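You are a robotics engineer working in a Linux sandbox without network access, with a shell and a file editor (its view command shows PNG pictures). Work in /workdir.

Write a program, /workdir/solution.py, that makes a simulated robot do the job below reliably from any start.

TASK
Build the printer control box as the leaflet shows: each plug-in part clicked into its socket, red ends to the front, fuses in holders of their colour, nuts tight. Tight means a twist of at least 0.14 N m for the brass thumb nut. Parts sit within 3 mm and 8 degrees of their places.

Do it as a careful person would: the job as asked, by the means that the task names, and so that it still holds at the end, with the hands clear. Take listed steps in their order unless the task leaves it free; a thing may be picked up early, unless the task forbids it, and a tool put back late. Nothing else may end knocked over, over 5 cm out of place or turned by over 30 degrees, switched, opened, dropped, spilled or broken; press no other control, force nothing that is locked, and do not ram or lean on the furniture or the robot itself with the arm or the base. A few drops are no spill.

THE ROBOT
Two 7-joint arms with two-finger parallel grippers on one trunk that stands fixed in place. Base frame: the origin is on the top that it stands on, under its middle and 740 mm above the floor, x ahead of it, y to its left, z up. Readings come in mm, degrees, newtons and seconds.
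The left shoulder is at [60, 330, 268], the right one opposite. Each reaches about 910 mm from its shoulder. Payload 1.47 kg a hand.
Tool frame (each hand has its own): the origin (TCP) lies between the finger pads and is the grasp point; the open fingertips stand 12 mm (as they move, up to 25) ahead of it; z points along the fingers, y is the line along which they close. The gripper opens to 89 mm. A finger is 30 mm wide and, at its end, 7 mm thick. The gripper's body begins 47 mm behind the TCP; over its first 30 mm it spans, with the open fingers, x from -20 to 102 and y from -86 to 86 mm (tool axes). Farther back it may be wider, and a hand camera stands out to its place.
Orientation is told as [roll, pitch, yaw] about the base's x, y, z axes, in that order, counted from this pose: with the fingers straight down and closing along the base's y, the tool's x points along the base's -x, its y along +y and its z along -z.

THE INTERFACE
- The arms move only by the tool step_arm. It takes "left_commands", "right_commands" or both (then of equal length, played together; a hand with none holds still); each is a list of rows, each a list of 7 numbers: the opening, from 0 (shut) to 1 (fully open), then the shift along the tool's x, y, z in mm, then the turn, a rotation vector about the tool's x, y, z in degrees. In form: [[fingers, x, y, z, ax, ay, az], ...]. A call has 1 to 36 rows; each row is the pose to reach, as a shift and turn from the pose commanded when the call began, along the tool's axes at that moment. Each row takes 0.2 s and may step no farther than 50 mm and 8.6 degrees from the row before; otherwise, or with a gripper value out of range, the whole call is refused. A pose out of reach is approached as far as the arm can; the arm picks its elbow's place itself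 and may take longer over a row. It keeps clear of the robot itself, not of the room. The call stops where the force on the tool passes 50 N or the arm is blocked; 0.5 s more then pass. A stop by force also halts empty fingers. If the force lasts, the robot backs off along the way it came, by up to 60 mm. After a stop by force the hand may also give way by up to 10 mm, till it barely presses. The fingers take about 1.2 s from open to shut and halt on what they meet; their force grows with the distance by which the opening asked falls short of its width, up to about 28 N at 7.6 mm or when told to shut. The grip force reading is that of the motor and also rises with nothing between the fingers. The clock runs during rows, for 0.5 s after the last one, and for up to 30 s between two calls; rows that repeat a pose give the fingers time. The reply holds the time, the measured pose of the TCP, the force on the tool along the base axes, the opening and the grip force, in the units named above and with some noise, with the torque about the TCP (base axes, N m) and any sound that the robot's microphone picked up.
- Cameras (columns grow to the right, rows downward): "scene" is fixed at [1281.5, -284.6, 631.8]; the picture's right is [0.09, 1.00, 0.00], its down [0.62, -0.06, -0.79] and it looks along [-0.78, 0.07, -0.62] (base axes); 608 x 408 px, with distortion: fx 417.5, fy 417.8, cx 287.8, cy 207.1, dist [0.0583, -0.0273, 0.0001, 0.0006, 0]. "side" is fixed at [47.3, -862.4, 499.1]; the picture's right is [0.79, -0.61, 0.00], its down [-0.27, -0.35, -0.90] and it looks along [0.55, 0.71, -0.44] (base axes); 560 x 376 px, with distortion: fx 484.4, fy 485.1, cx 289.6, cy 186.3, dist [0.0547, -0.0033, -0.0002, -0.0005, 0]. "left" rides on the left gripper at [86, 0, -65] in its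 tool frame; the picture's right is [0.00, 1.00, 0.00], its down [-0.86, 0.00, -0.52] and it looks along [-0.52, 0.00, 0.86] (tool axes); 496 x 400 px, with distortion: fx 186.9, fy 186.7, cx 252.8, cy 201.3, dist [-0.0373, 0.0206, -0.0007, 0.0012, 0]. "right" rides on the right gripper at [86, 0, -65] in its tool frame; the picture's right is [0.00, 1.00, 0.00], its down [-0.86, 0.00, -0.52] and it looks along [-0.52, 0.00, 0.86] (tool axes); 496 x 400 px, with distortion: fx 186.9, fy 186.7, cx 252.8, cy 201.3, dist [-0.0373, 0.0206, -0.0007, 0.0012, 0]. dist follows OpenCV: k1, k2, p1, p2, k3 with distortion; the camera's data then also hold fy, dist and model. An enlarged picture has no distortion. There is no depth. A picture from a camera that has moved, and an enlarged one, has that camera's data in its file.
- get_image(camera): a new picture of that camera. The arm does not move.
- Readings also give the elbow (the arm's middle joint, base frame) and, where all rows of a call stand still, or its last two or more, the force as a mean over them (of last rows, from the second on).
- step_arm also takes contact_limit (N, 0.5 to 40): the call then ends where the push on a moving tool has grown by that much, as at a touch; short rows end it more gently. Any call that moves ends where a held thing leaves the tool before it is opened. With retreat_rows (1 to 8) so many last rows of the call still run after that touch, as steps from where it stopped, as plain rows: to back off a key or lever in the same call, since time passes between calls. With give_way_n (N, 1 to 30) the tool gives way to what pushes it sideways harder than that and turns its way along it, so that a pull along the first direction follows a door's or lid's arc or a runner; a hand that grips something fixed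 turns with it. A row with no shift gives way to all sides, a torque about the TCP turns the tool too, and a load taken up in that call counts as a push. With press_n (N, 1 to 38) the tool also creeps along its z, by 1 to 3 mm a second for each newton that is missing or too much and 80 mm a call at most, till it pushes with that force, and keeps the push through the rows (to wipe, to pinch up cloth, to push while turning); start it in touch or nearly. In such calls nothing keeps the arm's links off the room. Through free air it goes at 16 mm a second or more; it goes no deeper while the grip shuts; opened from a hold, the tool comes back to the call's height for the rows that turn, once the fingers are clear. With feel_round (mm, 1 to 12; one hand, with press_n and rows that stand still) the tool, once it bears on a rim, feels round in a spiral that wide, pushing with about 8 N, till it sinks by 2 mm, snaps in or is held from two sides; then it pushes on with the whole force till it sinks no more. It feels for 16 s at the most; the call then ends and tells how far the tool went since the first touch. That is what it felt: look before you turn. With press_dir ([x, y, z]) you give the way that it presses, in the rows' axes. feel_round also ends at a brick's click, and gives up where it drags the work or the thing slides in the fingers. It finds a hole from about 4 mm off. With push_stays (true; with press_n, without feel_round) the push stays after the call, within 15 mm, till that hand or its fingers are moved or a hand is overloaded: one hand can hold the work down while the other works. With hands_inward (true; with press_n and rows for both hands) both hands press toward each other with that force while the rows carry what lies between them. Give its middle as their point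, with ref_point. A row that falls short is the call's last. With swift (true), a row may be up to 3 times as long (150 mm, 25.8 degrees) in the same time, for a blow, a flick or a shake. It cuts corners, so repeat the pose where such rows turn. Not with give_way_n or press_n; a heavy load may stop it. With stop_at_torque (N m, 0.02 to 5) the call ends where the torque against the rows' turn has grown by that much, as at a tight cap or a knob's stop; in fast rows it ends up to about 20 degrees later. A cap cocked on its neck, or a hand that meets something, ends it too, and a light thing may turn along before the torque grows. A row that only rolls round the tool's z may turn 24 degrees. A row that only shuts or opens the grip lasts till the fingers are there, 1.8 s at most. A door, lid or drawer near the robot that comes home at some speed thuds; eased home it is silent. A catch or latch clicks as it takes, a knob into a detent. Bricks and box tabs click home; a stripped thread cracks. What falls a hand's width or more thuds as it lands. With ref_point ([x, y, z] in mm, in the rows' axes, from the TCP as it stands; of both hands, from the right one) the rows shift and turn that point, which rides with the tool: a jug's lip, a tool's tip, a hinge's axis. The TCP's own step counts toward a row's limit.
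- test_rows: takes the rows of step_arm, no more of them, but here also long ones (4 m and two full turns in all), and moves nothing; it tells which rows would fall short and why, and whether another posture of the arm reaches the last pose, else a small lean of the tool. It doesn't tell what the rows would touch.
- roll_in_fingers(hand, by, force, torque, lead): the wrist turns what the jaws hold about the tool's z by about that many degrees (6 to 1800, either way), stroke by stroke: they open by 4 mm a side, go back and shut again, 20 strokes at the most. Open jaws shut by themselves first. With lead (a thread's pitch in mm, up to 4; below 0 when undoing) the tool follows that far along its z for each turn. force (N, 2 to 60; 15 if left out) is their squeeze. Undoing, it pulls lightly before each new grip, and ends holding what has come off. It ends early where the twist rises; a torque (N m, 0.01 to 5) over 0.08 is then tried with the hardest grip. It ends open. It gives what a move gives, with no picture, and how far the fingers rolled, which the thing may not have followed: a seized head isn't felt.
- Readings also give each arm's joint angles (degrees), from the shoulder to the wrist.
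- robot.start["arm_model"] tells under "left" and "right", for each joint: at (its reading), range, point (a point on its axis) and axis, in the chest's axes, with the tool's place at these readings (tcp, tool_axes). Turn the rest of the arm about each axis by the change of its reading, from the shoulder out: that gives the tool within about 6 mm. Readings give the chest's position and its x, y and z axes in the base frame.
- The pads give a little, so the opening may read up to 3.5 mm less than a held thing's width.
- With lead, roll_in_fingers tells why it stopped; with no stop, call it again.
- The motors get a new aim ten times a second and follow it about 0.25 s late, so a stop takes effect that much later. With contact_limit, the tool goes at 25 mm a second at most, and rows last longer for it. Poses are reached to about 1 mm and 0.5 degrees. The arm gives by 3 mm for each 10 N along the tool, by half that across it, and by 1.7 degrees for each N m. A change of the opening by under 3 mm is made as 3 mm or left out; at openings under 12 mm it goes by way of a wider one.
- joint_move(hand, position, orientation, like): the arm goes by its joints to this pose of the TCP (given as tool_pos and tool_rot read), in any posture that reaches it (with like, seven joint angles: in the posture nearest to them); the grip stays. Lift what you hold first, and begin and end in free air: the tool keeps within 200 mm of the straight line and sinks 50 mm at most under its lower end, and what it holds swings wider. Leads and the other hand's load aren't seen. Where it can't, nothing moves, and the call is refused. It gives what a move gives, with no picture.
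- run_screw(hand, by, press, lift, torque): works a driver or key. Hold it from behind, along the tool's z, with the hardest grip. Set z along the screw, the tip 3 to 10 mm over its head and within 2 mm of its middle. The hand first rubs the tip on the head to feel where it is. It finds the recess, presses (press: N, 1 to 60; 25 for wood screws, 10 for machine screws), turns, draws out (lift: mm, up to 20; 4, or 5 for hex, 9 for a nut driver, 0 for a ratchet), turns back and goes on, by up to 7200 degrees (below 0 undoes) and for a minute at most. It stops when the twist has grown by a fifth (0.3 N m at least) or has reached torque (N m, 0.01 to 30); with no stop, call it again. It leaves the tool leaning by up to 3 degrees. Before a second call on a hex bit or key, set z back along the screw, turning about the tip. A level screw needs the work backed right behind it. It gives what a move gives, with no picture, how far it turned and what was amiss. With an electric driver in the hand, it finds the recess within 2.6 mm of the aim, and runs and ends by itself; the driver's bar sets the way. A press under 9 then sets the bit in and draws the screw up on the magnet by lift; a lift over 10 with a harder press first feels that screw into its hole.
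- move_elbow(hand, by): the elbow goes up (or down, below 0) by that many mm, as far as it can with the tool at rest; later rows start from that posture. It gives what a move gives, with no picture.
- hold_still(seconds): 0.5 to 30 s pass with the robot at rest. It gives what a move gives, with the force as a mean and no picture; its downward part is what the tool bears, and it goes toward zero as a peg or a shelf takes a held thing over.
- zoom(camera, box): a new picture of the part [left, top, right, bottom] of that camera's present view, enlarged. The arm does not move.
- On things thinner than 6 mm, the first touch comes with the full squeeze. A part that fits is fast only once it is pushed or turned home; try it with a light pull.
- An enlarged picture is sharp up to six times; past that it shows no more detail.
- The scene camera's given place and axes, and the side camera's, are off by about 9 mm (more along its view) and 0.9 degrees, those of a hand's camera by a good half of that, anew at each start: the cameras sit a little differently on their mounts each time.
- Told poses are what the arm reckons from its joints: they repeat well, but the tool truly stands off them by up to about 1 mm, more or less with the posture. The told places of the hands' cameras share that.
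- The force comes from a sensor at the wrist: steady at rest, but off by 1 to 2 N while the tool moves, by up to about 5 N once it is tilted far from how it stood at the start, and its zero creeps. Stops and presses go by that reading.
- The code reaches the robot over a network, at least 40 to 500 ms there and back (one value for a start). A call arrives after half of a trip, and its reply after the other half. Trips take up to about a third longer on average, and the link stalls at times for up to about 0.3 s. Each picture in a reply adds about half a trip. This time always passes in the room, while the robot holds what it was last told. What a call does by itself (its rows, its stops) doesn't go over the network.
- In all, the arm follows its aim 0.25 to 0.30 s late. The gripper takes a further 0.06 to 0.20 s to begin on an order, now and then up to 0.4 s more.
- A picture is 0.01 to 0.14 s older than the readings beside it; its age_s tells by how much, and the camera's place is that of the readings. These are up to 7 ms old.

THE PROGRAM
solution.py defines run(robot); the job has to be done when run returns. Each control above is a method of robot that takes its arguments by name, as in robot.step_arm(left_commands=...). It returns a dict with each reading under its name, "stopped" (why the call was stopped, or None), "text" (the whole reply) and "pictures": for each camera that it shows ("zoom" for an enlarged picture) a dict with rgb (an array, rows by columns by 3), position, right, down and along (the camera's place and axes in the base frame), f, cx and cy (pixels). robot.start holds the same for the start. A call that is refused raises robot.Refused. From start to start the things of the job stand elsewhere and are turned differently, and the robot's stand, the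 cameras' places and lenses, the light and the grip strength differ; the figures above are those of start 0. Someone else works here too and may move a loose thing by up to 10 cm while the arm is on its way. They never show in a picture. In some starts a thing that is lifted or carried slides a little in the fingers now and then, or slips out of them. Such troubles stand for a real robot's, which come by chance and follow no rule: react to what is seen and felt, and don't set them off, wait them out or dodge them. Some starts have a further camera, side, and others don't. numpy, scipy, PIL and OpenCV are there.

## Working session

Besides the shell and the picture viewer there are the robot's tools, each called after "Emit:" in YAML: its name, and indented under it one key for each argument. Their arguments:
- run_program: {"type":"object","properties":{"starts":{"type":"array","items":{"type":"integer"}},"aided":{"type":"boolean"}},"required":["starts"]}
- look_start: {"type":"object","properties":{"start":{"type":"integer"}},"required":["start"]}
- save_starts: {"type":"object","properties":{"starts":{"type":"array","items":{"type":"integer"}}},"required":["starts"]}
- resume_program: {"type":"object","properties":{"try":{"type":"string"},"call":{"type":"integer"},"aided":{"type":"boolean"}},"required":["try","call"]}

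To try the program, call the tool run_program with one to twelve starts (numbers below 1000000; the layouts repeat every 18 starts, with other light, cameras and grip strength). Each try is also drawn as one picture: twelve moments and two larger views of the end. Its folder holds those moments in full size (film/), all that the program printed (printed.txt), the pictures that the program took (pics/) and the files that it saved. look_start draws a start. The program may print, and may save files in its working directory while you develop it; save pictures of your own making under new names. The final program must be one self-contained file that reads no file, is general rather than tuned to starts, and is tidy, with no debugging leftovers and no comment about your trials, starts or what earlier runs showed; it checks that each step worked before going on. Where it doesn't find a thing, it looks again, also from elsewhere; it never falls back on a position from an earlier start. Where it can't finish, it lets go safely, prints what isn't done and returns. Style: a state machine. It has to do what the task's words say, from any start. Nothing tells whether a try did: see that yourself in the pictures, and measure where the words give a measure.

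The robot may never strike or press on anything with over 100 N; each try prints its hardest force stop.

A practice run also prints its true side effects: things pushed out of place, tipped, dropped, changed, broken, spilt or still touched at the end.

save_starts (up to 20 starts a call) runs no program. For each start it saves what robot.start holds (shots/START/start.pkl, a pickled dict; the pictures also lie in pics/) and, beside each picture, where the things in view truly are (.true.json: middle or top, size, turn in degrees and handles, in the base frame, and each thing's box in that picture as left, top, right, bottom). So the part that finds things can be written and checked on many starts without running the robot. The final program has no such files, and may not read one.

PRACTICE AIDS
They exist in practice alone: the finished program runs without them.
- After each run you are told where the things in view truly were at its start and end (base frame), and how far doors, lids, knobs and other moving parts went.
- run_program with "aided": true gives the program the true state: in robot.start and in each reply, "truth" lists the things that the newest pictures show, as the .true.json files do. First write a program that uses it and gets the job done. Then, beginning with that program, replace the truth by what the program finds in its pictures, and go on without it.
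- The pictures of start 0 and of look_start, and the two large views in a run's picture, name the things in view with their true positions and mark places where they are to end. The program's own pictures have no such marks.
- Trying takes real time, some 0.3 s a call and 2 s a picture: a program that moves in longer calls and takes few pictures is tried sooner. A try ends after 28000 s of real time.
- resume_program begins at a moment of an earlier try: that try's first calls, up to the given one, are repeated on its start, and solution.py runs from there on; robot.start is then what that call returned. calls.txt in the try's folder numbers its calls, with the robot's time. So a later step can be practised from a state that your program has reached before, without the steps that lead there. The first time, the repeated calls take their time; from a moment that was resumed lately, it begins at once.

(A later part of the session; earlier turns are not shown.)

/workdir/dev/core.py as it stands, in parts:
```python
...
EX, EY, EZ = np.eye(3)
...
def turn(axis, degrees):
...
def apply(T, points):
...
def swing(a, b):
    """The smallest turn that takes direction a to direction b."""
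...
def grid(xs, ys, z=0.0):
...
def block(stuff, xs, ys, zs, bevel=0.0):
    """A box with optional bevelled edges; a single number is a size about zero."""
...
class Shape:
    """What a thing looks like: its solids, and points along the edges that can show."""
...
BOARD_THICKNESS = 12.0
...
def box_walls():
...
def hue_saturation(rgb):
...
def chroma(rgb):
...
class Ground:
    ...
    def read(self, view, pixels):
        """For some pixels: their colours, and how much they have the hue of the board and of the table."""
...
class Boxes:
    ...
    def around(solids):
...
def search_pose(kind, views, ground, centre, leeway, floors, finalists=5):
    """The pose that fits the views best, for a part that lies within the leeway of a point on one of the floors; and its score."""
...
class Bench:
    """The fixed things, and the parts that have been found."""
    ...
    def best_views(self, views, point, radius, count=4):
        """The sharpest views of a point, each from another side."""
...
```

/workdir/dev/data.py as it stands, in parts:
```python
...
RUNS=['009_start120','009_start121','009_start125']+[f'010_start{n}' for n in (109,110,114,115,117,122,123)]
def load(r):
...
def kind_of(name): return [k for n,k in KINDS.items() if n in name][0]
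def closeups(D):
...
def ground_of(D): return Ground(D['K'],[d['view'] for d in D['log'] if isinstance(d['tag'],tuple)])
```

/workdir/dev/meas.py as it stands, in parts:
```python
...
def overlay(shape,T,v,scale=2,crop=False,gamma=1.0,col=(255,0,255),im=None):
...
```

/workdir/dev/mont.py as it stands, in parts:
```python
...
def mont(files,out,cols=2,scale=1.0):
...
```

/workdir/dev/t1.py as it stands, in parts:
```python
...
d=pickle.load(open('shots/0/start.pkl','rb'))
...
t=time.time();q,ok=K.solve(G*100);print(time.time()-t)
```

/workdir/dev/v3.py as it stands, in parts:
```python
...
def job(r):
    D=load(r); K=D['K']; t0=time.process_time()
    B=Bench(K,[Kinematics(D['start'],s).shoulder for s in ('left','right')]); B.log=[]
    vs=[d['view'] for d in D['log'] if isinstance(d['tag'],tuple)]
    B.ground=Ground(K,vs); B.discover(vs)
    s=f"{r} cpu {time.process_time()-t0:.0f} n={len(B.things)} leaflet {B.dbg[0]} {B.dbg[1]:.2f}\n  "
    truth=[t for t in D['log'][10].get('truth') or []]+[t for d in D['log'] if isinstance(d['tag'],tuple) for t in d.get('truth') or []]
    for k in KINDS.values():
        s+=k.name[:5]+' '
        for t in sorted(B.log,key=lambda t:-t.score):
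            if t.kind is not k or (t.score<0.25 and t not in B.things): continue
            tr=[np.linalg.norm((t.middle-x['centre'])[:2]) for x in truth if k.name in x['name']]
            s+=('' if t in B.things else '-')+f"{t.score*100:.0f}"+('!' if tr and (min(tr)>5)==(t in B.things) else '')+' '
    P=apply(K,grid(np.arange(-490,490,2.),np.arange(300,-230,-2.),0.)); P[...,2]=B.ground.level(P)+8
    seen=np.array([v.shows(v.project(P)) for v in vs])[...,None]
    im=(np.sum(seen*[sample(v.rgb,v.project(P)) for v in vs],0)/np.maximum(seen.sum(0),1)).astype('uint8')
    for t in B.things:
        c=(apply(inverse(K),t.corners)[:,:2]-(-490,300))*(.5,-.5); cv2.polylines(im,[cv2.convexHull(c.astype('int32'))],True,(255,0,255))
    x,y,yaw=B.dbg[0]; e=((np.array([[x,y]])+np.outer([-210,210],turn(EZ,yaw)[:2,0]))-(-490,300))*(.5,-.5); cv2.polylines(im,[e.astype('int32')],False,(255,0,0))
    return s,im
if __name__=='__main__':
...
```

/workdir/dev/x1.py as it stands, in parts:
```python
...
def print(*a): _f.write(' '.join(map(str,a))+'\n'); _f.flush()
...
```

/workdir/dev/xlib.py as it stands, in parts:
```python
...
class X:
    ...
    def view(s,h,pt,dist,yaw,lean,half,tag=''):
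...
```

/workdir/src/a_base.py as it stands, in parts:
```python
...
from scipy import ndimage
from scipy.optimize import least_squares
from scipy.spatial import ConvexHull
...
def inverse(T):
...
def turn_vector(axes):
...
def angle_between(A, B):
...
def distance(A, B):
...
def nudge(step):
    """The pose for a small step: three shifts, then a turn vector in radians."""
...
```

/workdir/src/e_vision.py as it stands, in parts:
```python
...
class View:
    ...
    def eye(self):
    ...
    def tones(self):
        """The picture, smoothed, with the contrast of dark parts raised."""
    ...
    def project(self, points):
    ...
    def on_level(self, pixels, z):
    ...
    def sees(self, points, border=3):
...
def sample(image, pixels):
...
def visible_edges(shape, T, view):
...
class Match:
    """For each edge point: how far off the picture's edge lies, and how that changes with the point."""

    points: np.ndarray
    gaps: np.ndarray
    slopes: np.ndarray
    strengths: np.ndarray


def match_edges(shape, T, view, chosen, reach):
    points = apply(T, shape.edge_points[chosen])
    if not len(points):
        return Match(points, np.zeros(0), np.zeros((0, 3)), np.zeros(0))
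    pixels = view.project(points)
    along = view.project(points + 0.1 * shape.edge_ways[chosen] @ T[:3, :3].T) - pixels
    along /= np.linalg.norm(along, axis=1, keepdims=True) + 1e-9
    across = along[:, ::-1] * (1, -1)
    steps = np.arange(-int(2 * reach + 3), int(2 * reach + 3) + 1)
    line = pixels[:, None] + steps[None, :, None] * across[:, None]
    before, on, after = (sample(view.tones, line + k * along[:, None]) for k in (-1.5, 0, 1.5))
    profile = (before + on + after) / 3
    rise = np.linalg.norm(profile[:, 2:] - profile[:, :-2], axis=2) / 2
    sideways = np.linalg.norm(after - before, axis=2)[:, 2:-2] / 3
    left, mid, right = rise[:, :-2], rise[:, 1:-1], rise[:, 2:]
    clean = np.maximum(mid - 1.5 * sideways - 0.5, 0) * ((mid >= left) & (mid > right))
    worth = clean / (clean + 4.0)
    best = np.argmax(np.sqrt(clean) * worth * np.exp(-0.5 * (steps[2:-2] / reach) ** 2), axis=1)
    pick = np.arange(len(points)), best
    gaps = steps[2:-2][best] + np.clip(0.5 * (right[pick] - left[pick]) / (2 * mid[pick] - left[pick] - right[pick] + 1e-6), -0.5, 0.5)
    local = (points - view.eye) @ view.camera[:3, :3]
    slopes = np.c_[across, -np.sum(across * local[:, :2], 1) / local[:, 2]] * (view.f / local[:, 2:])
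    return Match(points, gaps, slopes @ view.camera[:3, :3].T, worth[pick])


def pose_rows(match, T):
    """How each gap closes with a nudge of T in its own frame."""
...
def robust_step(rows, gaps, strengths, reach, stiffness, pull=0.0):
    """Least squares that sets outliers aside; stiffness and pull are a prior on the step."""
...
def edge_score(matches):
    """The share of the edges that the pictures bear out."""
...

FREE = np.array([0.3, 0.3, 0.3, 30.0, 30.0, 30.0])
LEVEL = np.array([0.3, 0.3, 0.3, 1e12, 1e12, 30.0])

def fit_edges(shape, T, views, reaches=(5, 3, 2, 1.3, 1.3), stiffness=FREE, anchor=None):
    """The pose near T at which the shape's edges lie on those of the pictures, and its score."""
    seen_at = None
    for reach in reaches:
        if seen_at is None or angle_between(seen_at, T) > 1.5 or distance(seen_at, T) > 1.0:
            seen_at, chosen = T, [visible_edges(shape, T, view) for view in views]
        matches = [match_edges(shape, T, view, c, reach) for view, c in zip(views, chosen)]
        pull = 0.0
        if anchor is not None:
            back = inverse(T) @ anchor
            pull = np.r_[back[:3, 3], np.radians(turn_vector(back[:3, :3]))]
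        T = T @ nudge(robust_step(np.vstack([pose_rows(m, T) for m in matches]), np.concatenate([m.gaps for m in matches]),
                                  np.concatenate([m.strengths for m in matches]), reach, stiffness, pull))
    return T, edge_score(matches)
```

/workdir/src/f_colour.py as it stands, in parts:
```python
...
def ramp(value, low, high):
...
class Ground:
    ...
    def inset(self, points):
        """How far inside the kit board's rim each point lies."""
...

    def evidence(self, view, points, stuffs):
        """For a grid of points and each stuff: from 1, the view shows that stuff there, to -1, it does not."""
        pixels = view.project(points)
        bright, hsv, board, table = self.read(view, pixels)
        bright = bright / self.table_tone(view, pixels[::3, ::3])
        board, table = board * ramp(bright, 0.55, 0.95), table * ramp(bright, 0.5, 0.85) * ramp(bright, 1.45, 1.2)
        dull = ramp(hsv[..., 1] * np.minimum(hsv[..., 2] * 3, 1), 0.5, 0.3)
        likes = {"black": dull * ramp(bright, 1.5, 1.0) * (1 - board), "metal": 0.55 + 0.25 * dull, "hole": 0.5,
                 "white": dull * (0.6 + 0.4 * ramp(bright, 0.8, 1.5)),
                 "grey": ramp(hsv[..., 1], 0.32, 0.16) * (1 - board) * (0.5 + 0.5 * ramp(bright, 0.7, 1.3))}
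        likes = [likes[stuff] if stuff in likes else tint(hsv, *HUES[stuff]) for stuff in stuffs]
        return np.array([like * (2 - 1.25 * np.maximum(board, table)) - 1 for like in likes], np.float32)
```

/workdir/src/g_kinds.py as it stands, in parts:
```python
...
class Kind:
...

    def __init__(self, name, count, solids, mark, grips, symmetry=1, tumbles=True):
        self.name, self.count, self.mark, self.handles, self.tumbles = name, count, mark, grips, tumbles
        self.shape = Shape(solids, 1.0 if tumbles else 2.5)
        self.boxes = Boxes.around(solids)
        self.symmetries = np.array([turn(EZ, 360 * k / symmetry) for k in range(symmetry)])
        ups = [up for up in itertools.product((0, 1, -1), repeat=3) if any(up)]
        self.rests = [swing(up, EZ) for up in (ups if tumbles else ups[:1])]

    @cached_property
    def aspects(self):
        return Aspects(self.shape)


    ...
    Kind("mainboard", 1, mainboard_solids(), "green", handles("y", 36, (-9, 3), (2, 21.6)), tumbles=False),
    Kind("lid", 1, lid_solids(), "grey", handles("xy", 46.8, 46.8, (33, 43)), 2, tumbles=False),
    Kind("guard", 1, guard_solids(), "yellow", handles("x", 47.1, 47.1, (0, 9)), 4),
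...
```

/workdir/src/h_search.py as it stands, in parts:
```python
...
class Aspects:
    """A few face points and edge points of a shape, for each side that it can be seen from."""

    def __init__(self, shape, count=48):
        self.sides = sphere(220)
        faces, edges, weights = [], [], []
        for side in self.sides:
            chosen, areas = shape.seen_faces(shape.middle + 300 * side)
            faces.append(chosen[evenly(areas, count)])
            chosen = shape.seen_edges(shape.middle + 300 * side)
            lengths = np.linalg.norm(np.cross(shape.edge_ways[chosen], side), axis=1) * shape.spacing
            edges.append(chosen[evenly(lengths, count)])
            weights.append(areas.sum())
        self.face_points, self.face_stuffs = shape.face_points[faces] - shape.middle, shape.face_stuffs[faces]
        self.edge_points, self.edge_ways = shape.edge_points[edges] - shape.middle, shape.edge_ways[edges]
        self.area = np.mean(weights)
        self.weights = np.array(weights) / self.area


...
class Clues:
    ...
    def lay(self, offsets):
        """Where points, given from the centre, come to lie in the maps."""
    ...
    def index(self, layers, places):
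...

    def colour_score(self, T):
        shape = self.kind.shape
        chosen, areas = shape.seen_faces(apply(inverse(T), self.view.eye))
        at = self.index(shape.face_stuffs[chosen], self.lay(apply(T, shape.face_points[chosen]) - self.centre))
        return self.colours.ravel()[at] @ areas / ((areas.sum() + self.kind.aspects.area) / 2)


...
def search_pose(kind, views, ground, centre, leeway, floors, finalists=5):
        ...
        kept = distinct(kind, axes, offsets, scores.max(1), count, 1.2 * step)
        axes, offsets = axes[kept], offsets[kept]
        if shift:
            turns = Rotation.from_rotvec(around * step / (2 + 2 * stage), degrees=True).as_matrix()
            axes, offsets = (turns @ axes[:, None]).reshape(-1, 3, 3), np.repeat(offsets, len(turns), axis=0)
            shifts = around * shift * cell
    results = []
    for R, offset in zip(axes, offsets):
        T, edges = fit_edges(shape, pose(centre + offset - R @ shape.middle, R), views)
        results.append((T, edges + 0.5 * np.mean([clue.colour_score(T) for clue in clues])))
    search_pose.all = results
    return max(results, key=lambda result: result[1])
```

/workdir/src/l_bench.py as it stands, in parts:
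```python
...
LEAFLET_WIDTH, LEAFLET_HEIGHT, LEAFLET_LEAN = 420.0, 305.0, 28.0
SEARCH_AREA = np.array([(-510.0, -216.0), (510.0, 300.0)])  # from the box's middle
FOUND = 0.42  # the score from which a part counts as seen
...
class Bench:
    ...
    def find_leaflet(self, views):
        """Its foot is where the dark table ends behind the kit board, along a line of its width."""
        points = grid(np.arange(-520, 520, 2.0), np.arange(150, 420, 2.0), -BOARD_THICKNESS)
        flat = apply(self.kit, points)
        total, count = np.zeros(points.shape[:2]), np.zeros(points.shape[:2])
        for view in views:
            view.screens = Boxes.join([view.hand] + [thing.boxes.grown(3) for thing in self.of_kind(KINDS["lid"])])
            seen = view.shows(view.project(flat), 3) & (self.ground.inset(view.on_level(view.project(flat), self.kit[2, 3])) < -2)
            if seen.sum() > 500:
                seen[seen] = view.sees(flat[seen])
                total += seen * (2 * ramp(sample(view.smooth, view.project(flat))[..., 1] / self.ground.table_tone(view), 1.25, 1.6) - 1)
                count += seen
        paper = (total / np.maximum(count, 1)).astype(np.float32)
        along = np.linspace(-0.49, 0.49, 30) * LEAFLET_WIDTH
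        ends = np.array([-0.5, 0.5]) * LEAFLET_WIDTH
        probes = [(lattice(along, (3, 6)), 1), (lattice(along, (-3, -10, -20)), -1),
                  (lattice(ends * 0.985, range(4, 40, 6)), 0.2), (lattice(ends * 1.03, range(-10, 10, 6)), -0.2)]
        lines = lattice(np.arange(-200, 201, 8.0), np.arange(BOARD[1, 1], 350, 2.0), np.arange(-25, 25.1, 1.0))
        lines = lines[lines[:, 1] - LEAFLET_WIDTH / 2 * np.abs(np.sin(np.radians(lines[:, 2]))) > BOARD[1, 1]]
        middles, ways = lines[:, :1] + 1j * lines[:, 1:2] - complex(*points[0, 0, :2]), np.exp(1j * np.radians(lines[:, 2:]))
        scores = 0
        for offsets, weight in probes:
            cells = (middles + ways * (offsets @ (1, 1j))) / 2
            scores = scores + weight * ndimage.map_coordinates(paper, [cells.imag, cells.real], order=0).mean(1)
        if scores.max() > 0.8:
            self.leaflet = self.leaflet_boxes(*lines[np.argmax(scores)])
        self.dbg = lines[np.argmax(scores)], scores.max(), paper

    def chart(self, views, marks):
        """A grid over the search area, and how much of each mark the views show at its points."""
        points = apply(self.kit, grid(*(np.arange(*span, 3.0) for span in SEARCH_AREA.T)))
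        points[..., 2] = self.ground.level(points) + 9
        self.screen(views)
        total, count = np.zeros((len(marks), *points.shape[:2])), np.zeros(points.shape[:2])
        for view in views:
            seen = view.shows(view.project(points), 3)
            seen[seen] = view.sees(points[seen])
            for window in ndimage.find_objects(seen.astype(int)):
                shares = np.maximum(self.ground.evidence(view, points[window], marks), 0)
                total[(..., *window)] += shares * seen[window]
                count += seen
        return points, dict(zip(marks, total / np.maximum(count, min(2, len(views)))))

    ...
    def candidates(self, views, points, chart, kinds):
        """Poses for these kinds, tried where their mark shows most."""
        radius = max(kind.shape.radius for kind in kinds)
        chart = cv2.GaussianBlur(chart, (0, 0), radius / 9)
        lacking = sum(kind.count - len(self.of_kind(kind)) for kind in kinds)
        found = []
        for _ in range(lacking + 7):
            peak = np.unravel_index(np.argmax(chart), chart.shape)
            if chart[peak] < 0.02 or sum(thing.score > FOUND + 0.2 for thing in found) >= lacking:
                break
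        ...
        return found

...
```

View /tmp/a.png

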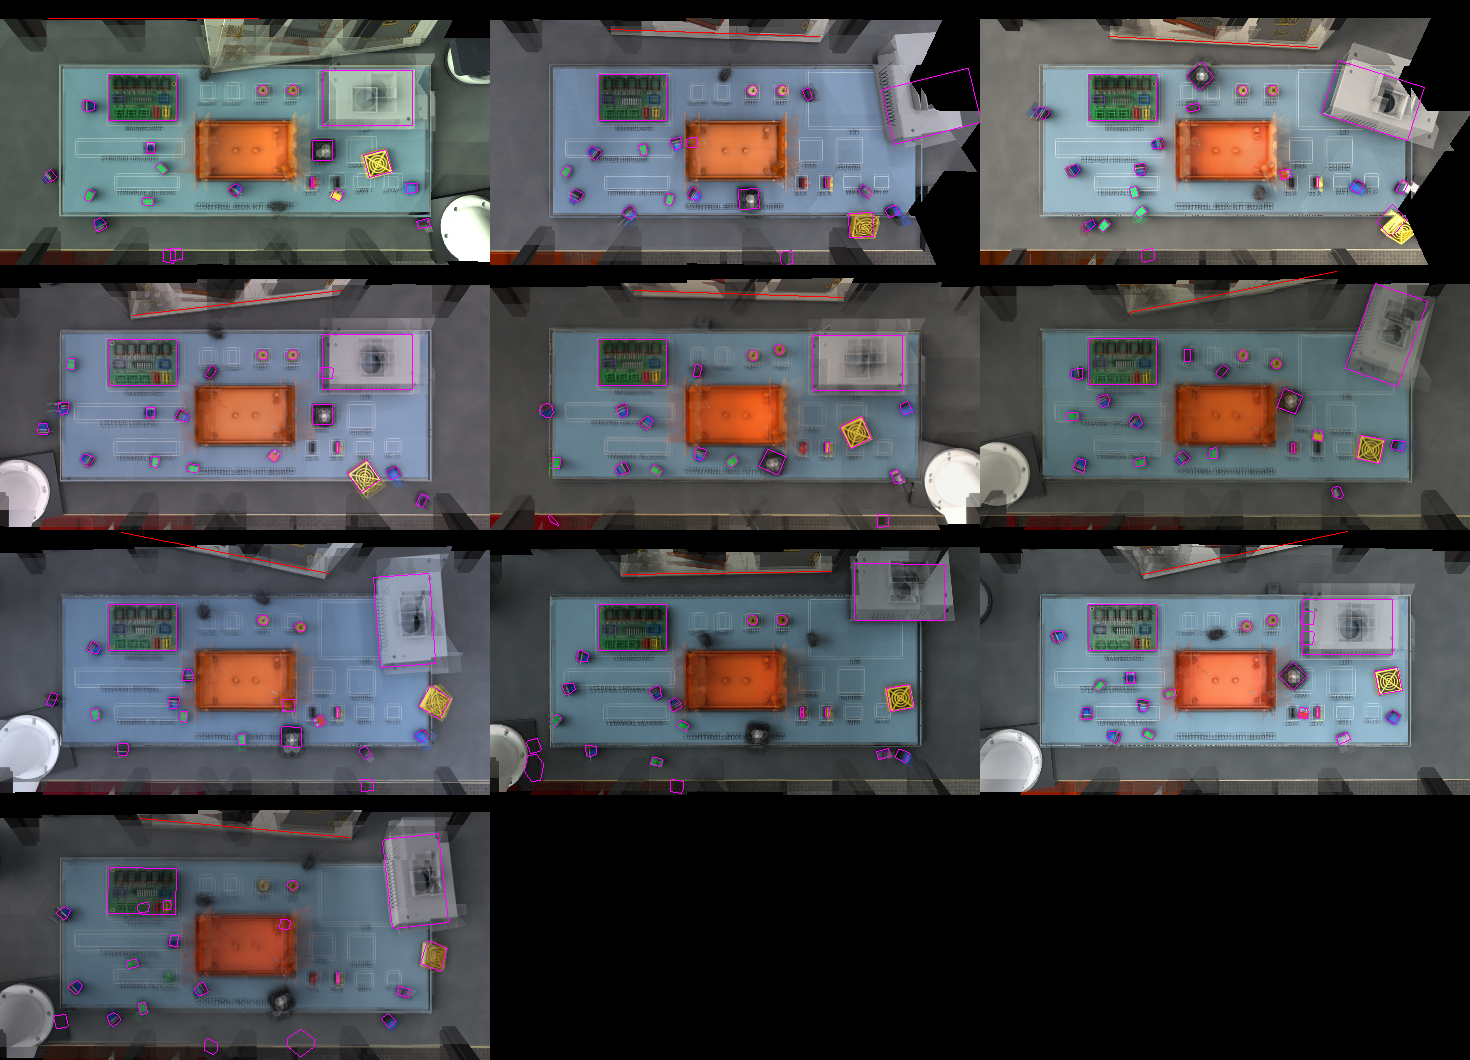

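```bash
cd /workdir && cat > dev/ed.py <<'E'
def sub(p,*pairs):
    p='/workdir/'+p; s=open(p).read()
    for a,b in zip(pairs[::2],pairs[1::2]):
        assert s.count(a)==1,(p,s.count(a),a)
        s=s.replace(a,b)
    open(p,'w').write(s)
def cut(p,a,b,new):
    p='/workdir/'+p; s=open(p).read(); i=s.index(a); j=s.index(b,i) if b else len(s)
    open(p,'w').write(s[:i]+new+s[j:])
E
PYTHONPATH=dev python3 - <<'E'
from ed import *
sub('src/g_kinds.py','''        self.boxes = Boxes.around(solids)
''','''        self.boxes = Boxes.around(bulk or solids)
''','symmetry=1, tumbles=True):','symmetry=1, tumbles=True, bulk=None):',
'''        self.rests = [swing(up, EZ) for up in (ups if tumbles else ups[:1])]
''','''        self.rests = [swing(up, EZ) for up in (ups if tumbles else itertools.product((0, 1, -1), (0, 1, -1), (10,)))]
''','return Aspects(self.shape)','return Aspects(self.shape, 48 if self.tumbles else 128)',
'(33, 43)), 2, tumbles=False),','(33, 43)), 2, tumbles=False,\n         bulk=[block("", 180, 110, (30, 33)), block("", 173, 110, (0, 30)), block("", 46.8, 46.8, (33, 43))]),')
sub('src/h_search.py','shape, count=48)','shape, count)',
'''        return self.colours.ravel()[at] @ areas / ((areas.sum() + self.kind.aspects.area) / 2)
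''','''        outline = self.lay(apply(T, shape.hull) - self.centre)
        ways = np.array([turn(EZ, angle)[:2, 0] for angle in range(0, 360, 15)])
        middle = outline.mean(0)
        ring = middle + ways * (((outline - middle) @ ways.T).max(0)[:, None] + 3)
        spill = np.maximum(self.colours.ravel()[self.index(shape.stuffs.index(self.kind.mark), ring)], 0).mean()
        return self.colours.ravel()[at] @ areas / ((areas.sum() + self.kind.aspects.area) / 2) - spill
''','''    def colour_score(self, T):
''','''    def colour_score(self, T):
        """How well the colours fit on the part, less how much its mark spills past its outline."""
''','''R), views)
        results.append((T, edges + 0.5 * np.mean([clue.colour_score(T) for clue in clues])))
''','''R), views, (9, 6) * (not kind.tumbles) + REACHES)
        in_sight = sum(view.sees(apply(T, shape.hull)).mean() for view in views) / min(len(views), 2)
        results.append((T, (edges + 0.5 * np.mean([clue.colour_score(T) for clue in clues])) * min(in_sight / 0.7, 1)))
''')
sub('src/e_vision.py','reaches=(5, 3, 2, 1.3, 1.3)','reaches=REACHES','FREE = np','REACHES = (5, 3, 2, 1.3, 1.3)  # pixels, round by round\nFREE = np')
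sub('src/l_bench.py','(-510.0, -216.0)','(-510.0, -192.0)',
'''                total[(..., *window)] += shares * seen[window]
                count += seen
''','''                weights = np.array([bare if mark == "black" else seen for mark in marks])
                total[(..., *window)] += shares * weights[(..., *window)]
                count += weights
''','''            for window in''','''            bare = seen.copy()
            if "black" in marks:
                behind = view.on_level(view.project(points[seen]), self.kit[2, 3] - BOARD_THICKNESS - 2)
                bare[seen] = view.sees(behind) & (apply(self.to_kit, behind)[:, 1] > SEARCH_AREA[0, 1])
            for window in''','total, count = np.zeros((len(marks), *points.shape[:2])), np.zeros(points.shape[:2])','total, count = np.zeros((2, len(marks), *points.shape[:2]))',
'chart = cv2.GaussianBlur(chart, (0, 0), radius / 9)','chart = cv2.GaussianBlur(chart, (0, 0), radius / 8) - cv2.GaussianBlur(chart, (0, 0), radius / 3)',
'''        if scores.max() > 0.8:''','''        if scores.max() > 0.8:''')
E
OMP_NUM_THREADS=1 python3 dev/v3.py
```

```text
009_start120 cpu 21 n=20 leaflet [-184.  264.    0.] 0.80
  mainb 74 lid 95 guard 84 fan 95 nut 91 76 -33 drive 83 79 77 75 62 relay 89 termi 92 89 82 red f 67 yello 89 wifi 53 -40 gromm 75 71 
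009_start121 cpu 16 n=19 leaflet [-40. 234.  -2.] 1.71
  mainb 67 lid guard 99 fan 91 nut 79 76 -38 drive 86 80 77 68 67 relay 84 termi 94 89 85 red f 61 yello 91 wifi 62 gromm 92 72 -29 
009_start125 cpu 19 n=20 leaflet [-24. 216.  -3.] 0.91
  mainb 81 lid 72 guard 46 fan 102 nut 100 82 drive 84 83 83 83 82 relay 103 termi 94 94 90 red f 93 yello 70 wifi 56 gromm 90 77 
010_start109 cpu 17 n=20 leaflet [-16. 224.   7.] 1.73
  mainb 65 lid 84 guard 73 fan 103 nut 92 73 drive 84 80 74 72 67 relay 87 termi 94 91 83 red f 72 yello 71 wifi 65 gromm 80 67 
010_start110 cpu 29 n=20 leaflet [  8. 242.  -2.] 2.01
  mainb 59 lid 84 guard 82 fan 75 nut 68 57 -36 drive 67 65 60 59 45 relay 69 termi 91 81 80 red f 43 yello 65 wifi 41 gromm 63 31! -29 -27 
010_start114 cpu 29 n=20 leaflet [ 16. 246.  11.] 1.53
  mainb 51 lid 70 guard 81 fan 89 nut 57 48 -43 -32 drive 63 62 61 57 56 relay 80 -35 termi 76 70 66 red f 59 -29 yello 82 wifi 59 -41 gromm 79 65 
010_start115 cpu 26 n=20 leaflet [-40. 254. -11.] 1.10
  mainb 51 lid 37 guard 103 fan 96 nut 77 61 -37 drive 68 62 61 60 59 relay 93 -41 termi 87 85 80 red f 90 yello 82 wifi 55 gromm 57 48 -46 -34 -31 
010_start117 cpu 19 n=20 leaflet [-16. 214.   1.] 1.82
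  mainb 74 lid 58 guard 106 fan 98 -35 nut 102 99 drive 76 75 72 68 59 relay 83 termi 97 84 75 red f 68 yello 97 wifi 58 -31 gromm 91 75 
010_start122 cpu 17 n=20 leaflet [ 40. 254.  12.] 1.21
  mainb 71 lid 88 guard 94 fan 110 nut 79 71 -40 drive 89 89 85 76 66 relay 96 termi 92 91 89 red f 100 yello 67 wifi 53 gromm 80 35! -32 -32 -28 -27! 
010_start123 cpu 32 n=19 leaflet [  0. 234.  -5.] 1.16
  mainb 42 lid 80 guard 60 fan 70 nut 59 38 -37 drive 56 55 51! 49! 37 -33 relay 57! -25 termi 61! 56! 39! -29 red f 41 -40 -31 -29 -27 -26 yello wifi 39! -29 gromm 56 45 -33 -32 -29 
```

View /tmp/a.png

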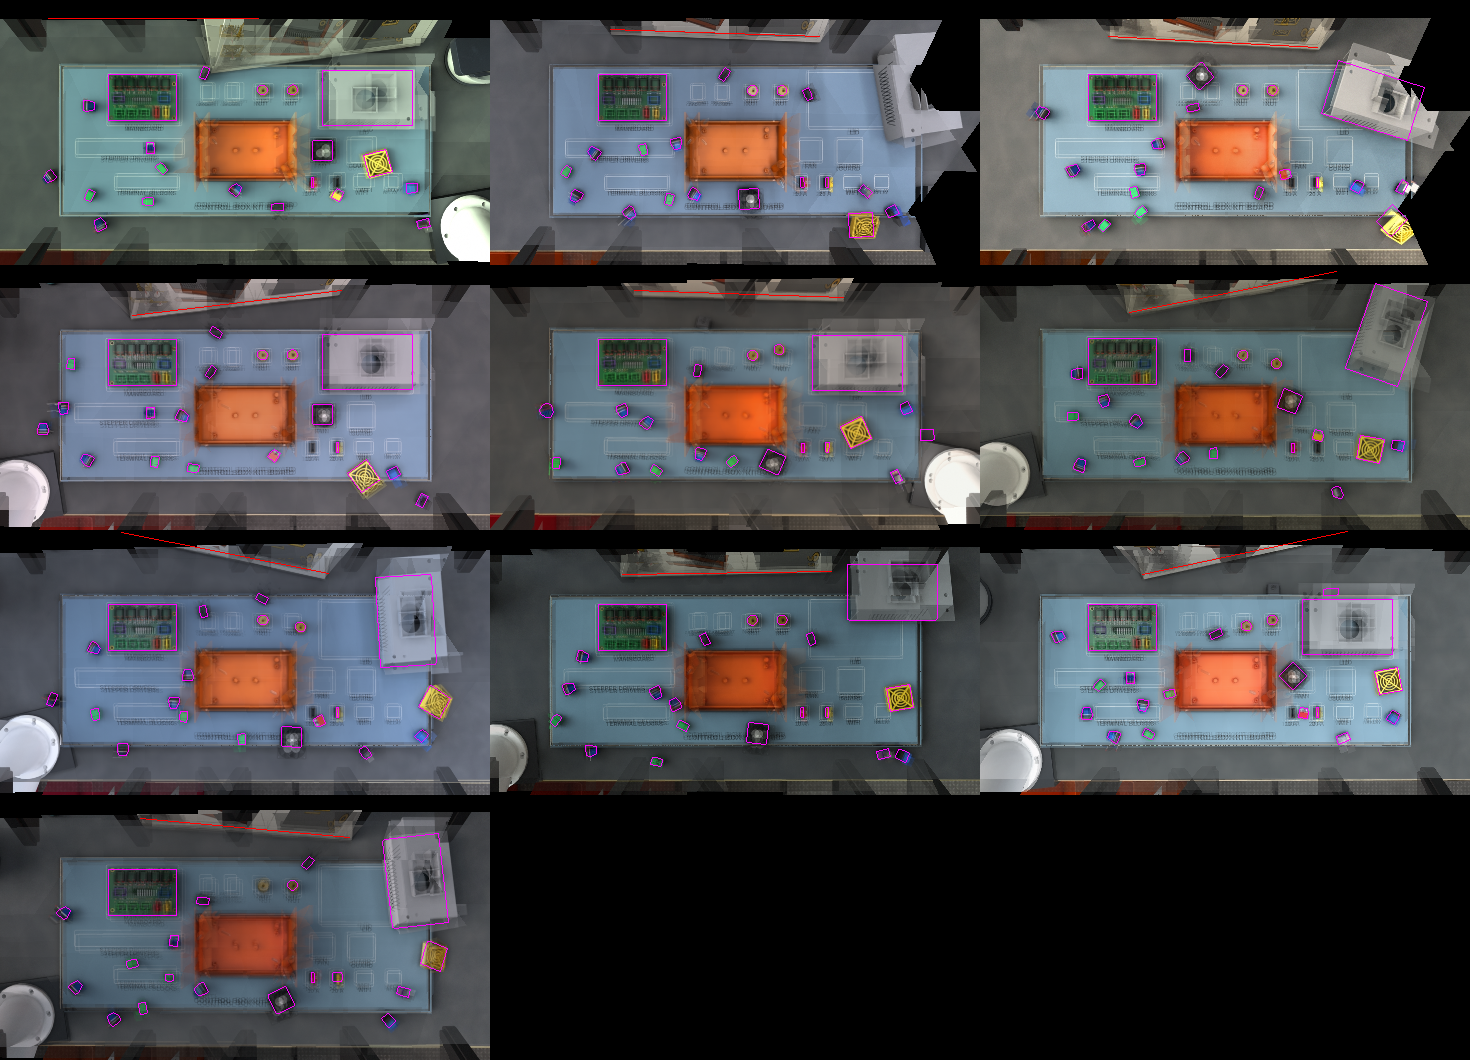

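```bash
cd /workdir && cat > dev/v4.py <<'E'
from data import *
ims=[]
for r in RUNS:
    D=load(r); K=D['K']; g=ground_of(D)
    vs=[d['view'] for d in D['log'] if isinstance(d['tag'],tuple)]
    def col(P):
        P=apply(K,np.array(P,float).reshape(-1,3)); c=np.vstack([sample(v.smooth,v.project(P)[None])[0][v.sees(P)] for v in vs]); return np.median(c,0)/g.grey
    o=col(grid([-40,0,40],[-20,20],4.)); b=col(grid([-110,110],[80,140],0.)); t=col(grid([-110,0,110],[-170,-180],-12.))
    h=lambda c:np.round(hue_saturation(c[None,None])[0,0],2)
    print(r[-3:],g.grey,'board',chroma(90*g.board),b.round(),'table',t.round(),'orange',o.round(),h(o))
    if r[-3:] in('110','122','123'):
        B=Bench(K,[(60,330,0)]); p=apply(K,{'110':(-65,187,-3),'122':(95,190,-3),'123':(160,-66,9)}[r[-3:]])
        for v in B.best_views(vs,p,15,5):
            c=v.project(p); s=v.f/np.linalg.norm(v.eye-p); ims.append(sample(v.rgb,c+grid(np.arange(-45,45,.35),np.arange(-35,35,.35))[...,:2]*s))
mont(ims,'/tmp/a.png',5)
E
OMP_NUM_THREADS=1 python3 dev/v4.py
```

```text
120 [0.89 1.   0.91] board [-0.21  0.12] [122. 146. 166.] table [97. 97. 97.] orange [248. 115.  55.] [18.54  0.76  0.97]
121 [0.99 1.   1.06] board [-0.15  0.11] [112. 130. 148.] table [100. 100. 100.] orange [231. 122.  61.] [21.43  0.72  0.91]
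125 [1.02 1.   0.95] board [-0.18  0.11] [136. 163. 182.] table [124. 125. 125.] orange [235. 125.  71.] [19.52  0.68  0.92]
109 [1.03 1.   1.05] board [-0.15  0.13] [111. 132. 150.] table [91. 91. 91.] orange [213. 127.  76.] [22.02  0.62  0.84]
110 [1.02 1.   0.97] board [-0.21  0.13] [ 91. 112. 128.] table [82. 81. 81.] orange [212.  87.  29.] [19.11  0.84  0.84]
114 [0.98 1.   0.94] board [-0.22  0.09] [ 85. 109. 121.] table [78. 78. 77.] orange [193.  81.  32.] [18.39  0.81  0.76]
115 [0.95 1.   1.11] board [-0.16  0.12] [ 93. 111. 128.] table [89. 89. 89.] orange [225. 109.  56.] [18.86  0.73  0.89]
117 [0.93 1.   1.02] board [-0.21  0.09] [ 86. 104. 116.] table [61. 61. 61.] orange [192.  72.  24.] [17.07  0.85  0.76]
122 [0.95 1.   1.01] board [-0.17  0.09] [122. 148. 163.] table [104. 104. 104.] orange [268. 135.  89.] [15.47  0.65  1.05]
123 [0.97 1.   1.04] board [-0.18  0.09] [ 74.  90. 100.] table [73. 74. 73.] orange [166.  66.  39.] [12.74  0.74  0.66]
```

View /tmp/a.png

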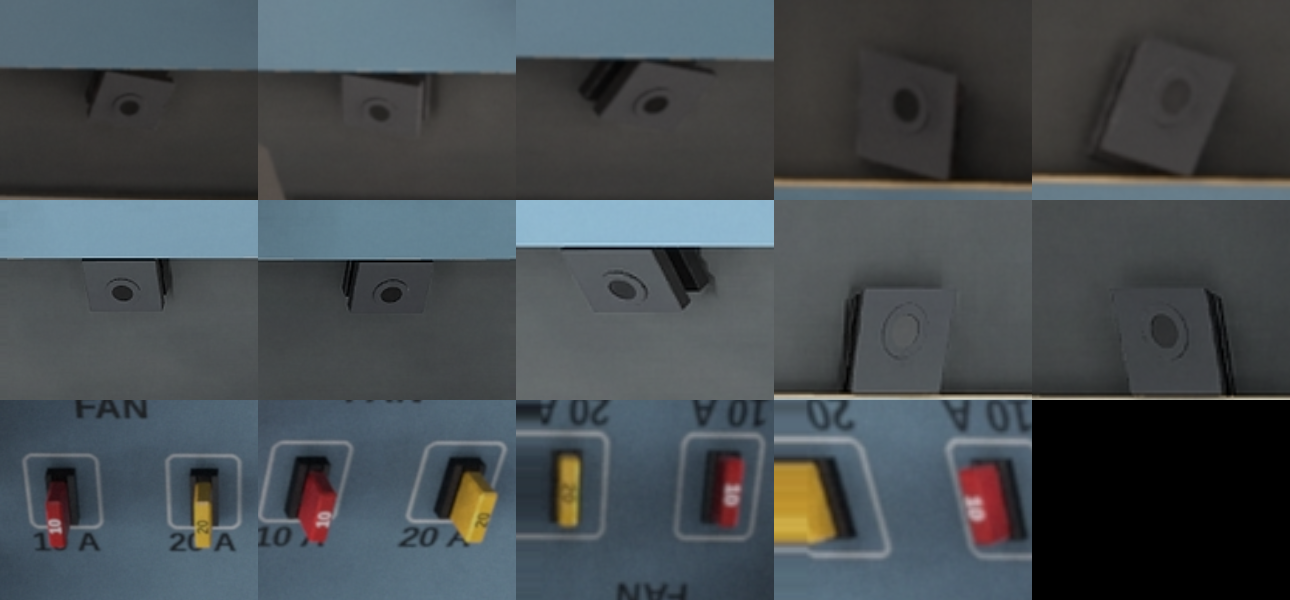

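```bash
cd /workdir && grep -h '^K' runs/010_*/log.txt; cat > dev/v5.py <<'E'
from data import *
for r in ('010_start123','010_start114','010_start110','010_start115'):
    D=load(r); K=D['K']; g=ground_of(D); print(r)
    for t,vs in closeups(D)[::4]:
        k=kind_of(t['name']); c=np.array(t['centre'])
        if not k.tumbles: continue
        T,s=search_pose(k,vs,g,c,8,[K[2,3]-12,K[2,3]-6,K[2,3]])
        print('  ',k.name,round(s,2),apply(T,k.shape.middle)-c,[round(search_pose(k,[v],g,c,8,[K[2,3]-12,K[2,3]-6,K[2,3]])[1],2) for v in vs])
    if r[-3:]=='123':
        W=Shape(box_walls(),3.); mont([overlay(W,K,d['view'],1) for d in D['log'] if d['tag']=='box'],'/tmp/a.png',3)
E
OMP_NUM_THREADS=1 python3 dev/v5.py
```

```text
K [ 532.3 -251.     6.1] -8.95 [-4.2  1.2  1.3] [-0.12 -0.77  0.32] 0.68 cpu 0.5 t 21.7
K [516.1 287.4   3.4] -168.54 [2.  1.6 4. ] [-0.39  0.5  -0.49] 0.64 cpu 0.4 t 22.4
K [ 531.4 -307.4    8.4] -11.52 [-3.9  0.5 -3.8] [ 0.29  0.14 -0.3 ] 0.61 cpu 0.4 t 22.1
K [ 514.9 -302.     8.1] -13.35 [ 3.  -4.9 -5.4] [ 0.23 -0.56  0.05] 0.63 cpu 0.4 t 23.4
K [ 549.9 -217.7   10.3] -4.79 [-3.1  0.4 -1.3] [ 0.01 -0.59  0.14] 0.69 cpu 0.5 t 20.5
K [ 503.9 -219.1    7.1] -6.44 [ 4.3 -2.2  6.1] [0.58 0.46 0.01] 0.74 cpu 0.4 t 23.2
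K [ 523.3 -250.     7.4] -7.19 [-1.3 -2.9 -1.2] [ 0.07  0.72 -0.21] 0.55 cpu 0.5 t 20.6
010_start123
   driver 0.91 [ 0.22 -0.41 -1.19] [np.float64(0.82), np.float64(0.81), np.float64(0.88)]
   terminal 0.84 [ 0.84 -0.13 -0.6 ] [np.float64(0.82), np.float64(0.98), np.float64(1.05)]
   driver 0.79 [ 0.58  0.19 -1.08] [np.float64(0.96), np.float64(0.88), np.float64(0.89)]
   red fuse 0.71 [ 0.39 -0.37  0.17] [np.float64(0.79), np.float64(0.83), np.float64(0.82)]
   wifi 0.58 [0.39 0.02 0.1 ] [np.float64(0.74), np.float64(0.57), np.float64(0.76)]
010_start114
   driver 0.9 [ 0.13  0.55 -0.65] [np.float64(0.98), np.float64(1.0), np.float64(0.81)]
   terminal 0.82 [-0.67 -0.06 -0.39] [np.float64(1.06), np.float64(0.93), np.float64(1.07)]
   grommet 0.83 [-0.42 -1.61  0.69] [np.float64(1.0), np.float64(1.08), np.float64(0.86)]
   nut 0.64 [ 0.04 -3.02  1.9 ] [np.float64(0.67), np.float64(0.72), np.float64(0.73)]
   guard 0.83 [-3.36 -0.61  1.72] [np.float64(0.83), np.float64(0.9), np.float64(0.74)]
010_start110
   wifi 0.34 [-2.43  0.28 -1.54] [np.float64(0.77), np.float64(0.55), np.float64(0.79)]
   yellow fuse 0.9 [0.37 0.27 0.81] [np.float64(0.87), np.float64(0.98), np.float64(0.91)]
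   nut 0.86 [0.03 0.44 0.97] [np.float64(0.88), np.float64(0.96), np.float64(0.97)]
   driver 0.91 [0.57 0.04 1.44] [np.float64(0.95), np.float64(0.81), np.float64(0.88)]
   terminal 0.87 [ 1.24 -0.11  0.69] [np.float64(0.95), np.float64(1.05), np.float64(1.02)]
010_start115
   driver 0.64 [ 0.73 -0.36 -0.35] [np.float64(0.63), np.float64(0.61), np.float64(0.74)]
   grommet 0.36 [ 0.12 -0.29 -2.89] [np.float64(0.71), np.float64(0.5), np.float64(0.59)]
   nut 0.77 [-2.36 -1.81  1.67] [np.float64(0.96), np.float64(0.82), np.float64(0.77)]
```

View /tmp/a.png

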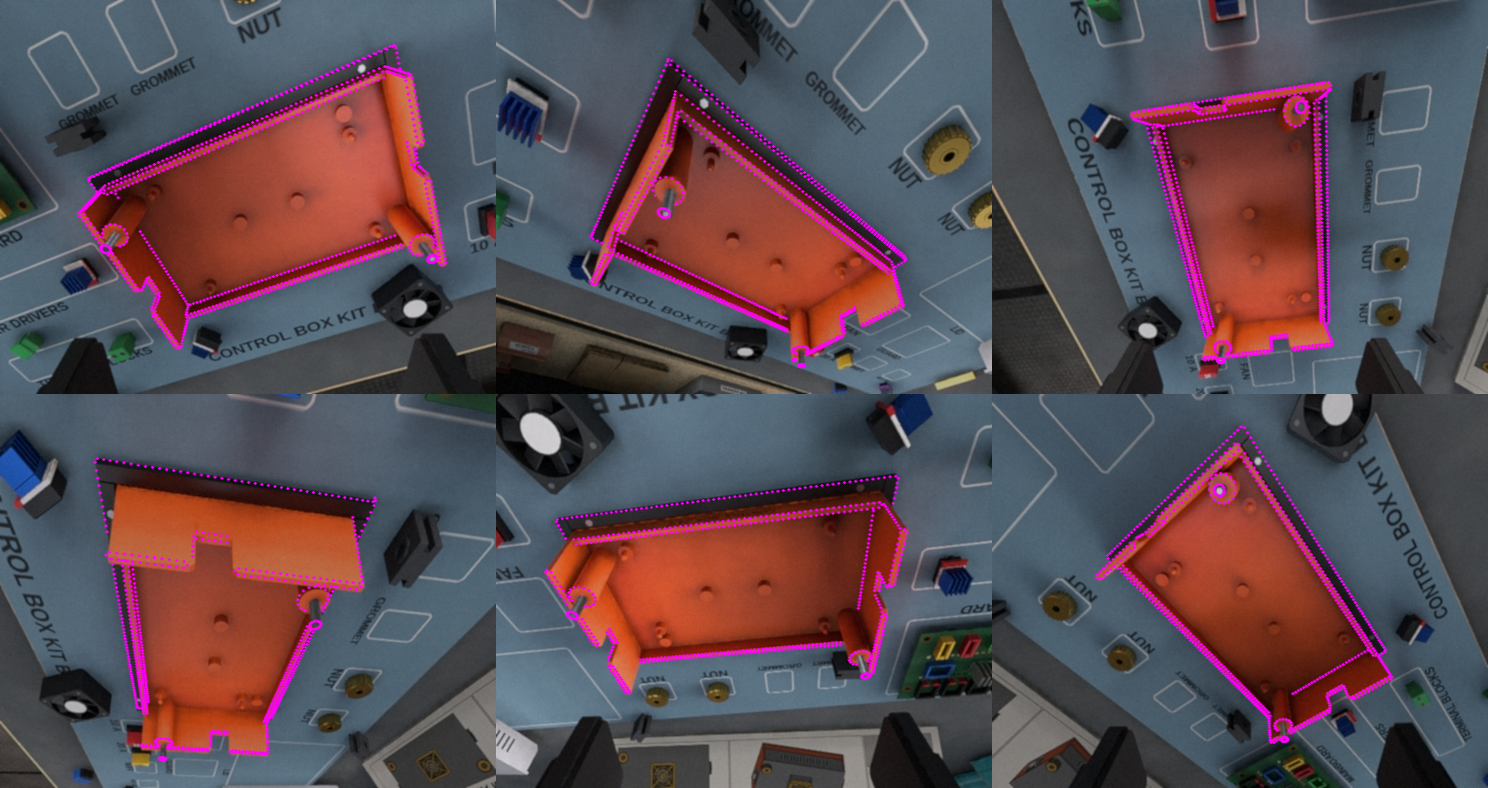

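```bash
cd /workdir && PYTHONPATH=dev python3 - <<'E'
from ed import *
sub('src/e_vision.py','''    slopes: np.ndarray
    strengths''','''    across: np.ndarray
    slopes: np.ndarray
    strengths''','view, chosen, reach):','view, chosen, reach, slip=0.0):','np.zeros(0), np.zeros((0, 3)),','np.zeros(0), np.zeros((0, 2)), np.zeros((0, 3)),',
'line = pixels[:, None] +','line = (pixels + slip)[:, None] +','Match(points, gaps, slopes','Match(points, gaps, across, slopes')
cut('src/e_vision.py','def fit_edges',None,'''def fit_edges(shape, T, views, reaches=REACHES, stiffness=FREE, anchor=None):
    """The pose near T at which the shape's edges lie on those of the pictures, and its score.

    Each picture may slip by a few pixels, as the arm knows the camera's place only so well.
    """
    seen_at, slips = None, np.zeros((len(views), 2))
    stiffness = np.r_[stiffness, np.full(slips.size, 6.0)]
    for reach in reaches:
        if seen_at is None or angle_between(seen_at, T) > 1.5 or distance(seen_at, T) > 1.0:
            seen_at, chosen = T, [visible_edges(shape, T, view) for view in views]
        matches = [match_edges(shape, T, view, c, reach, slip) for view, c, slip in zip(views, chosen, slips)]
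        rows = np.hstack([np.vstack([pose_rows(m, T) for m in matches]), block_diag(*[m.across for m in matches])])
        back = np.eye(4) if anchor is None else inverse(T) @ anchor
        pull = np.r_[back[:3, 3], np.radians(turn_vector(back[:3, :3])), -slips.ravel()]
        step = robust_step(rows, np.concatenate([m.gaps for m in matches]), np.concatenate([m.strengths for m in matches]),
                           reach, stiffness, pull)
        T, slips = T @ nudge(step), slips + step[6:].reshape(-1, 2)
    return T, edge_score(matches)


''')
sub('src/a_base.py','from scipy.optimize','from scipy.linalg import block_diag\nfrom scipy.optimize')
sub('src/f_colour.py','(2 - 1.25 * np.maximum(board, table))','(2 - np.maximum(1.25 * board, table))',
'''    def evidence(''','''    def roughness(self, view, points):
        """For a grid of points, how surely the view shows an edge on the otherwise plain table."""
        pixels = view.project(points)
        scale = view.f / np.linalg.norm(points.mean((0, 1)) - view.eye)
        tone = cv2.GaussianBlur(view.tones.mean(2), (0, 0), 0.5 * scale)
        slope = cv2.GaussianBlur(np.hypot(*np.gradient(tone)) * scale, (0, 0), scale)
        return ramp(sample(slope, pixels), 1.0, 2.5) * (self.inset(view.on_level(pixels, self.kit[2, 3])) < -7)

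    def evidence(''')
sub('src/l_bench.py','''                weights = np''','''                if "black" in marks:
                    shares[marks.index("black")] = np.maximum(shares[marks.index("black")], self.ground.roughness(view, points[window]))
                weights = np''')
sub('dev/v3.py',"    return s,im","    pp=cv2.resize(B.dbg[2][::-1],(490,120)); im=np.vstack([np.repeat((127+127*pp).astype('uint8')[...,None],3,2),im])\n    return s,im")
E
OMP_NUM_THREADS=1 python3 dev/v3.py 009_start120 010_start{110,115,117,122,123}
```

```text
009_start120 cpu 20 n=20 leaflet [-184.  264.    0.] 0.80
  mainb 78 lid 101 guard 91 fan 109 -55 -31 nut 97 84 -31 drive 86 80 80 79 63 relay 98 termi 96 93 88 red f 71 yello 100 wifi 55 -44 gromm 87 79 
010_start110 cpu 26 n=20 leaflet [  8. 242.  -2.] 2.01
  mainb 70 lid 105 guard 98 fan 101 nut 83 79 -41 drive 78 78 76 69 51 relay 83 termi 95 94 92 red f 55 -25 yello 83 wifi 51 gromm 77 42! -39 -38 -37 -36 -36 -36 -33 
010_start115 cpu 24 n=20 leaflet [-40. 254. -11.] 1.10
  mainb 57 lid 43 guard 105 fan 102 -40 -40 -32 nut 82 74 -37 drive 72 69 69 67 66 relay 94 termi 89 89 89 red f 92 yello 82 wifi 57 gromm 70 40! -33 -28 -26 
010_start117 cpu 17 n=20 leaflet [-16. 214.   1.] 1.82
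  mainb 83 lid 63 guard 108 fan 108 -43 -29 nut 105 103 drive 85 83 83 80 72 relay 87 termi 100 97 90 red f 70 yello 101 wifi 64 gromm 96 78 
010_start122 cpu 17 n=20 leaflet [ 40. 254.  12.] 1.21
  mainb 74 lid 93 guard 98 fan 113 nut 86 76 -39 drive 93 91 89 81 68 relay 103 termi 98 95 94 red f 103 yello 69 wifi 56 gromm 91 41 
010_start123 cpu 29 n=20 leaflet [  0. 234.  -5.] 1.16
  mainb 54 lid 96 guard 60 fan 100 -36 -25 nut 59 43 -39 drive 66 62 61! 61! 37 relay 75! termi 70! 68! 46 -28 red f 44 -40 -29 -29 -28 yello 75 wifi 47 -38 gromm 56 56 -41 -34 -32 -30 -27 
```

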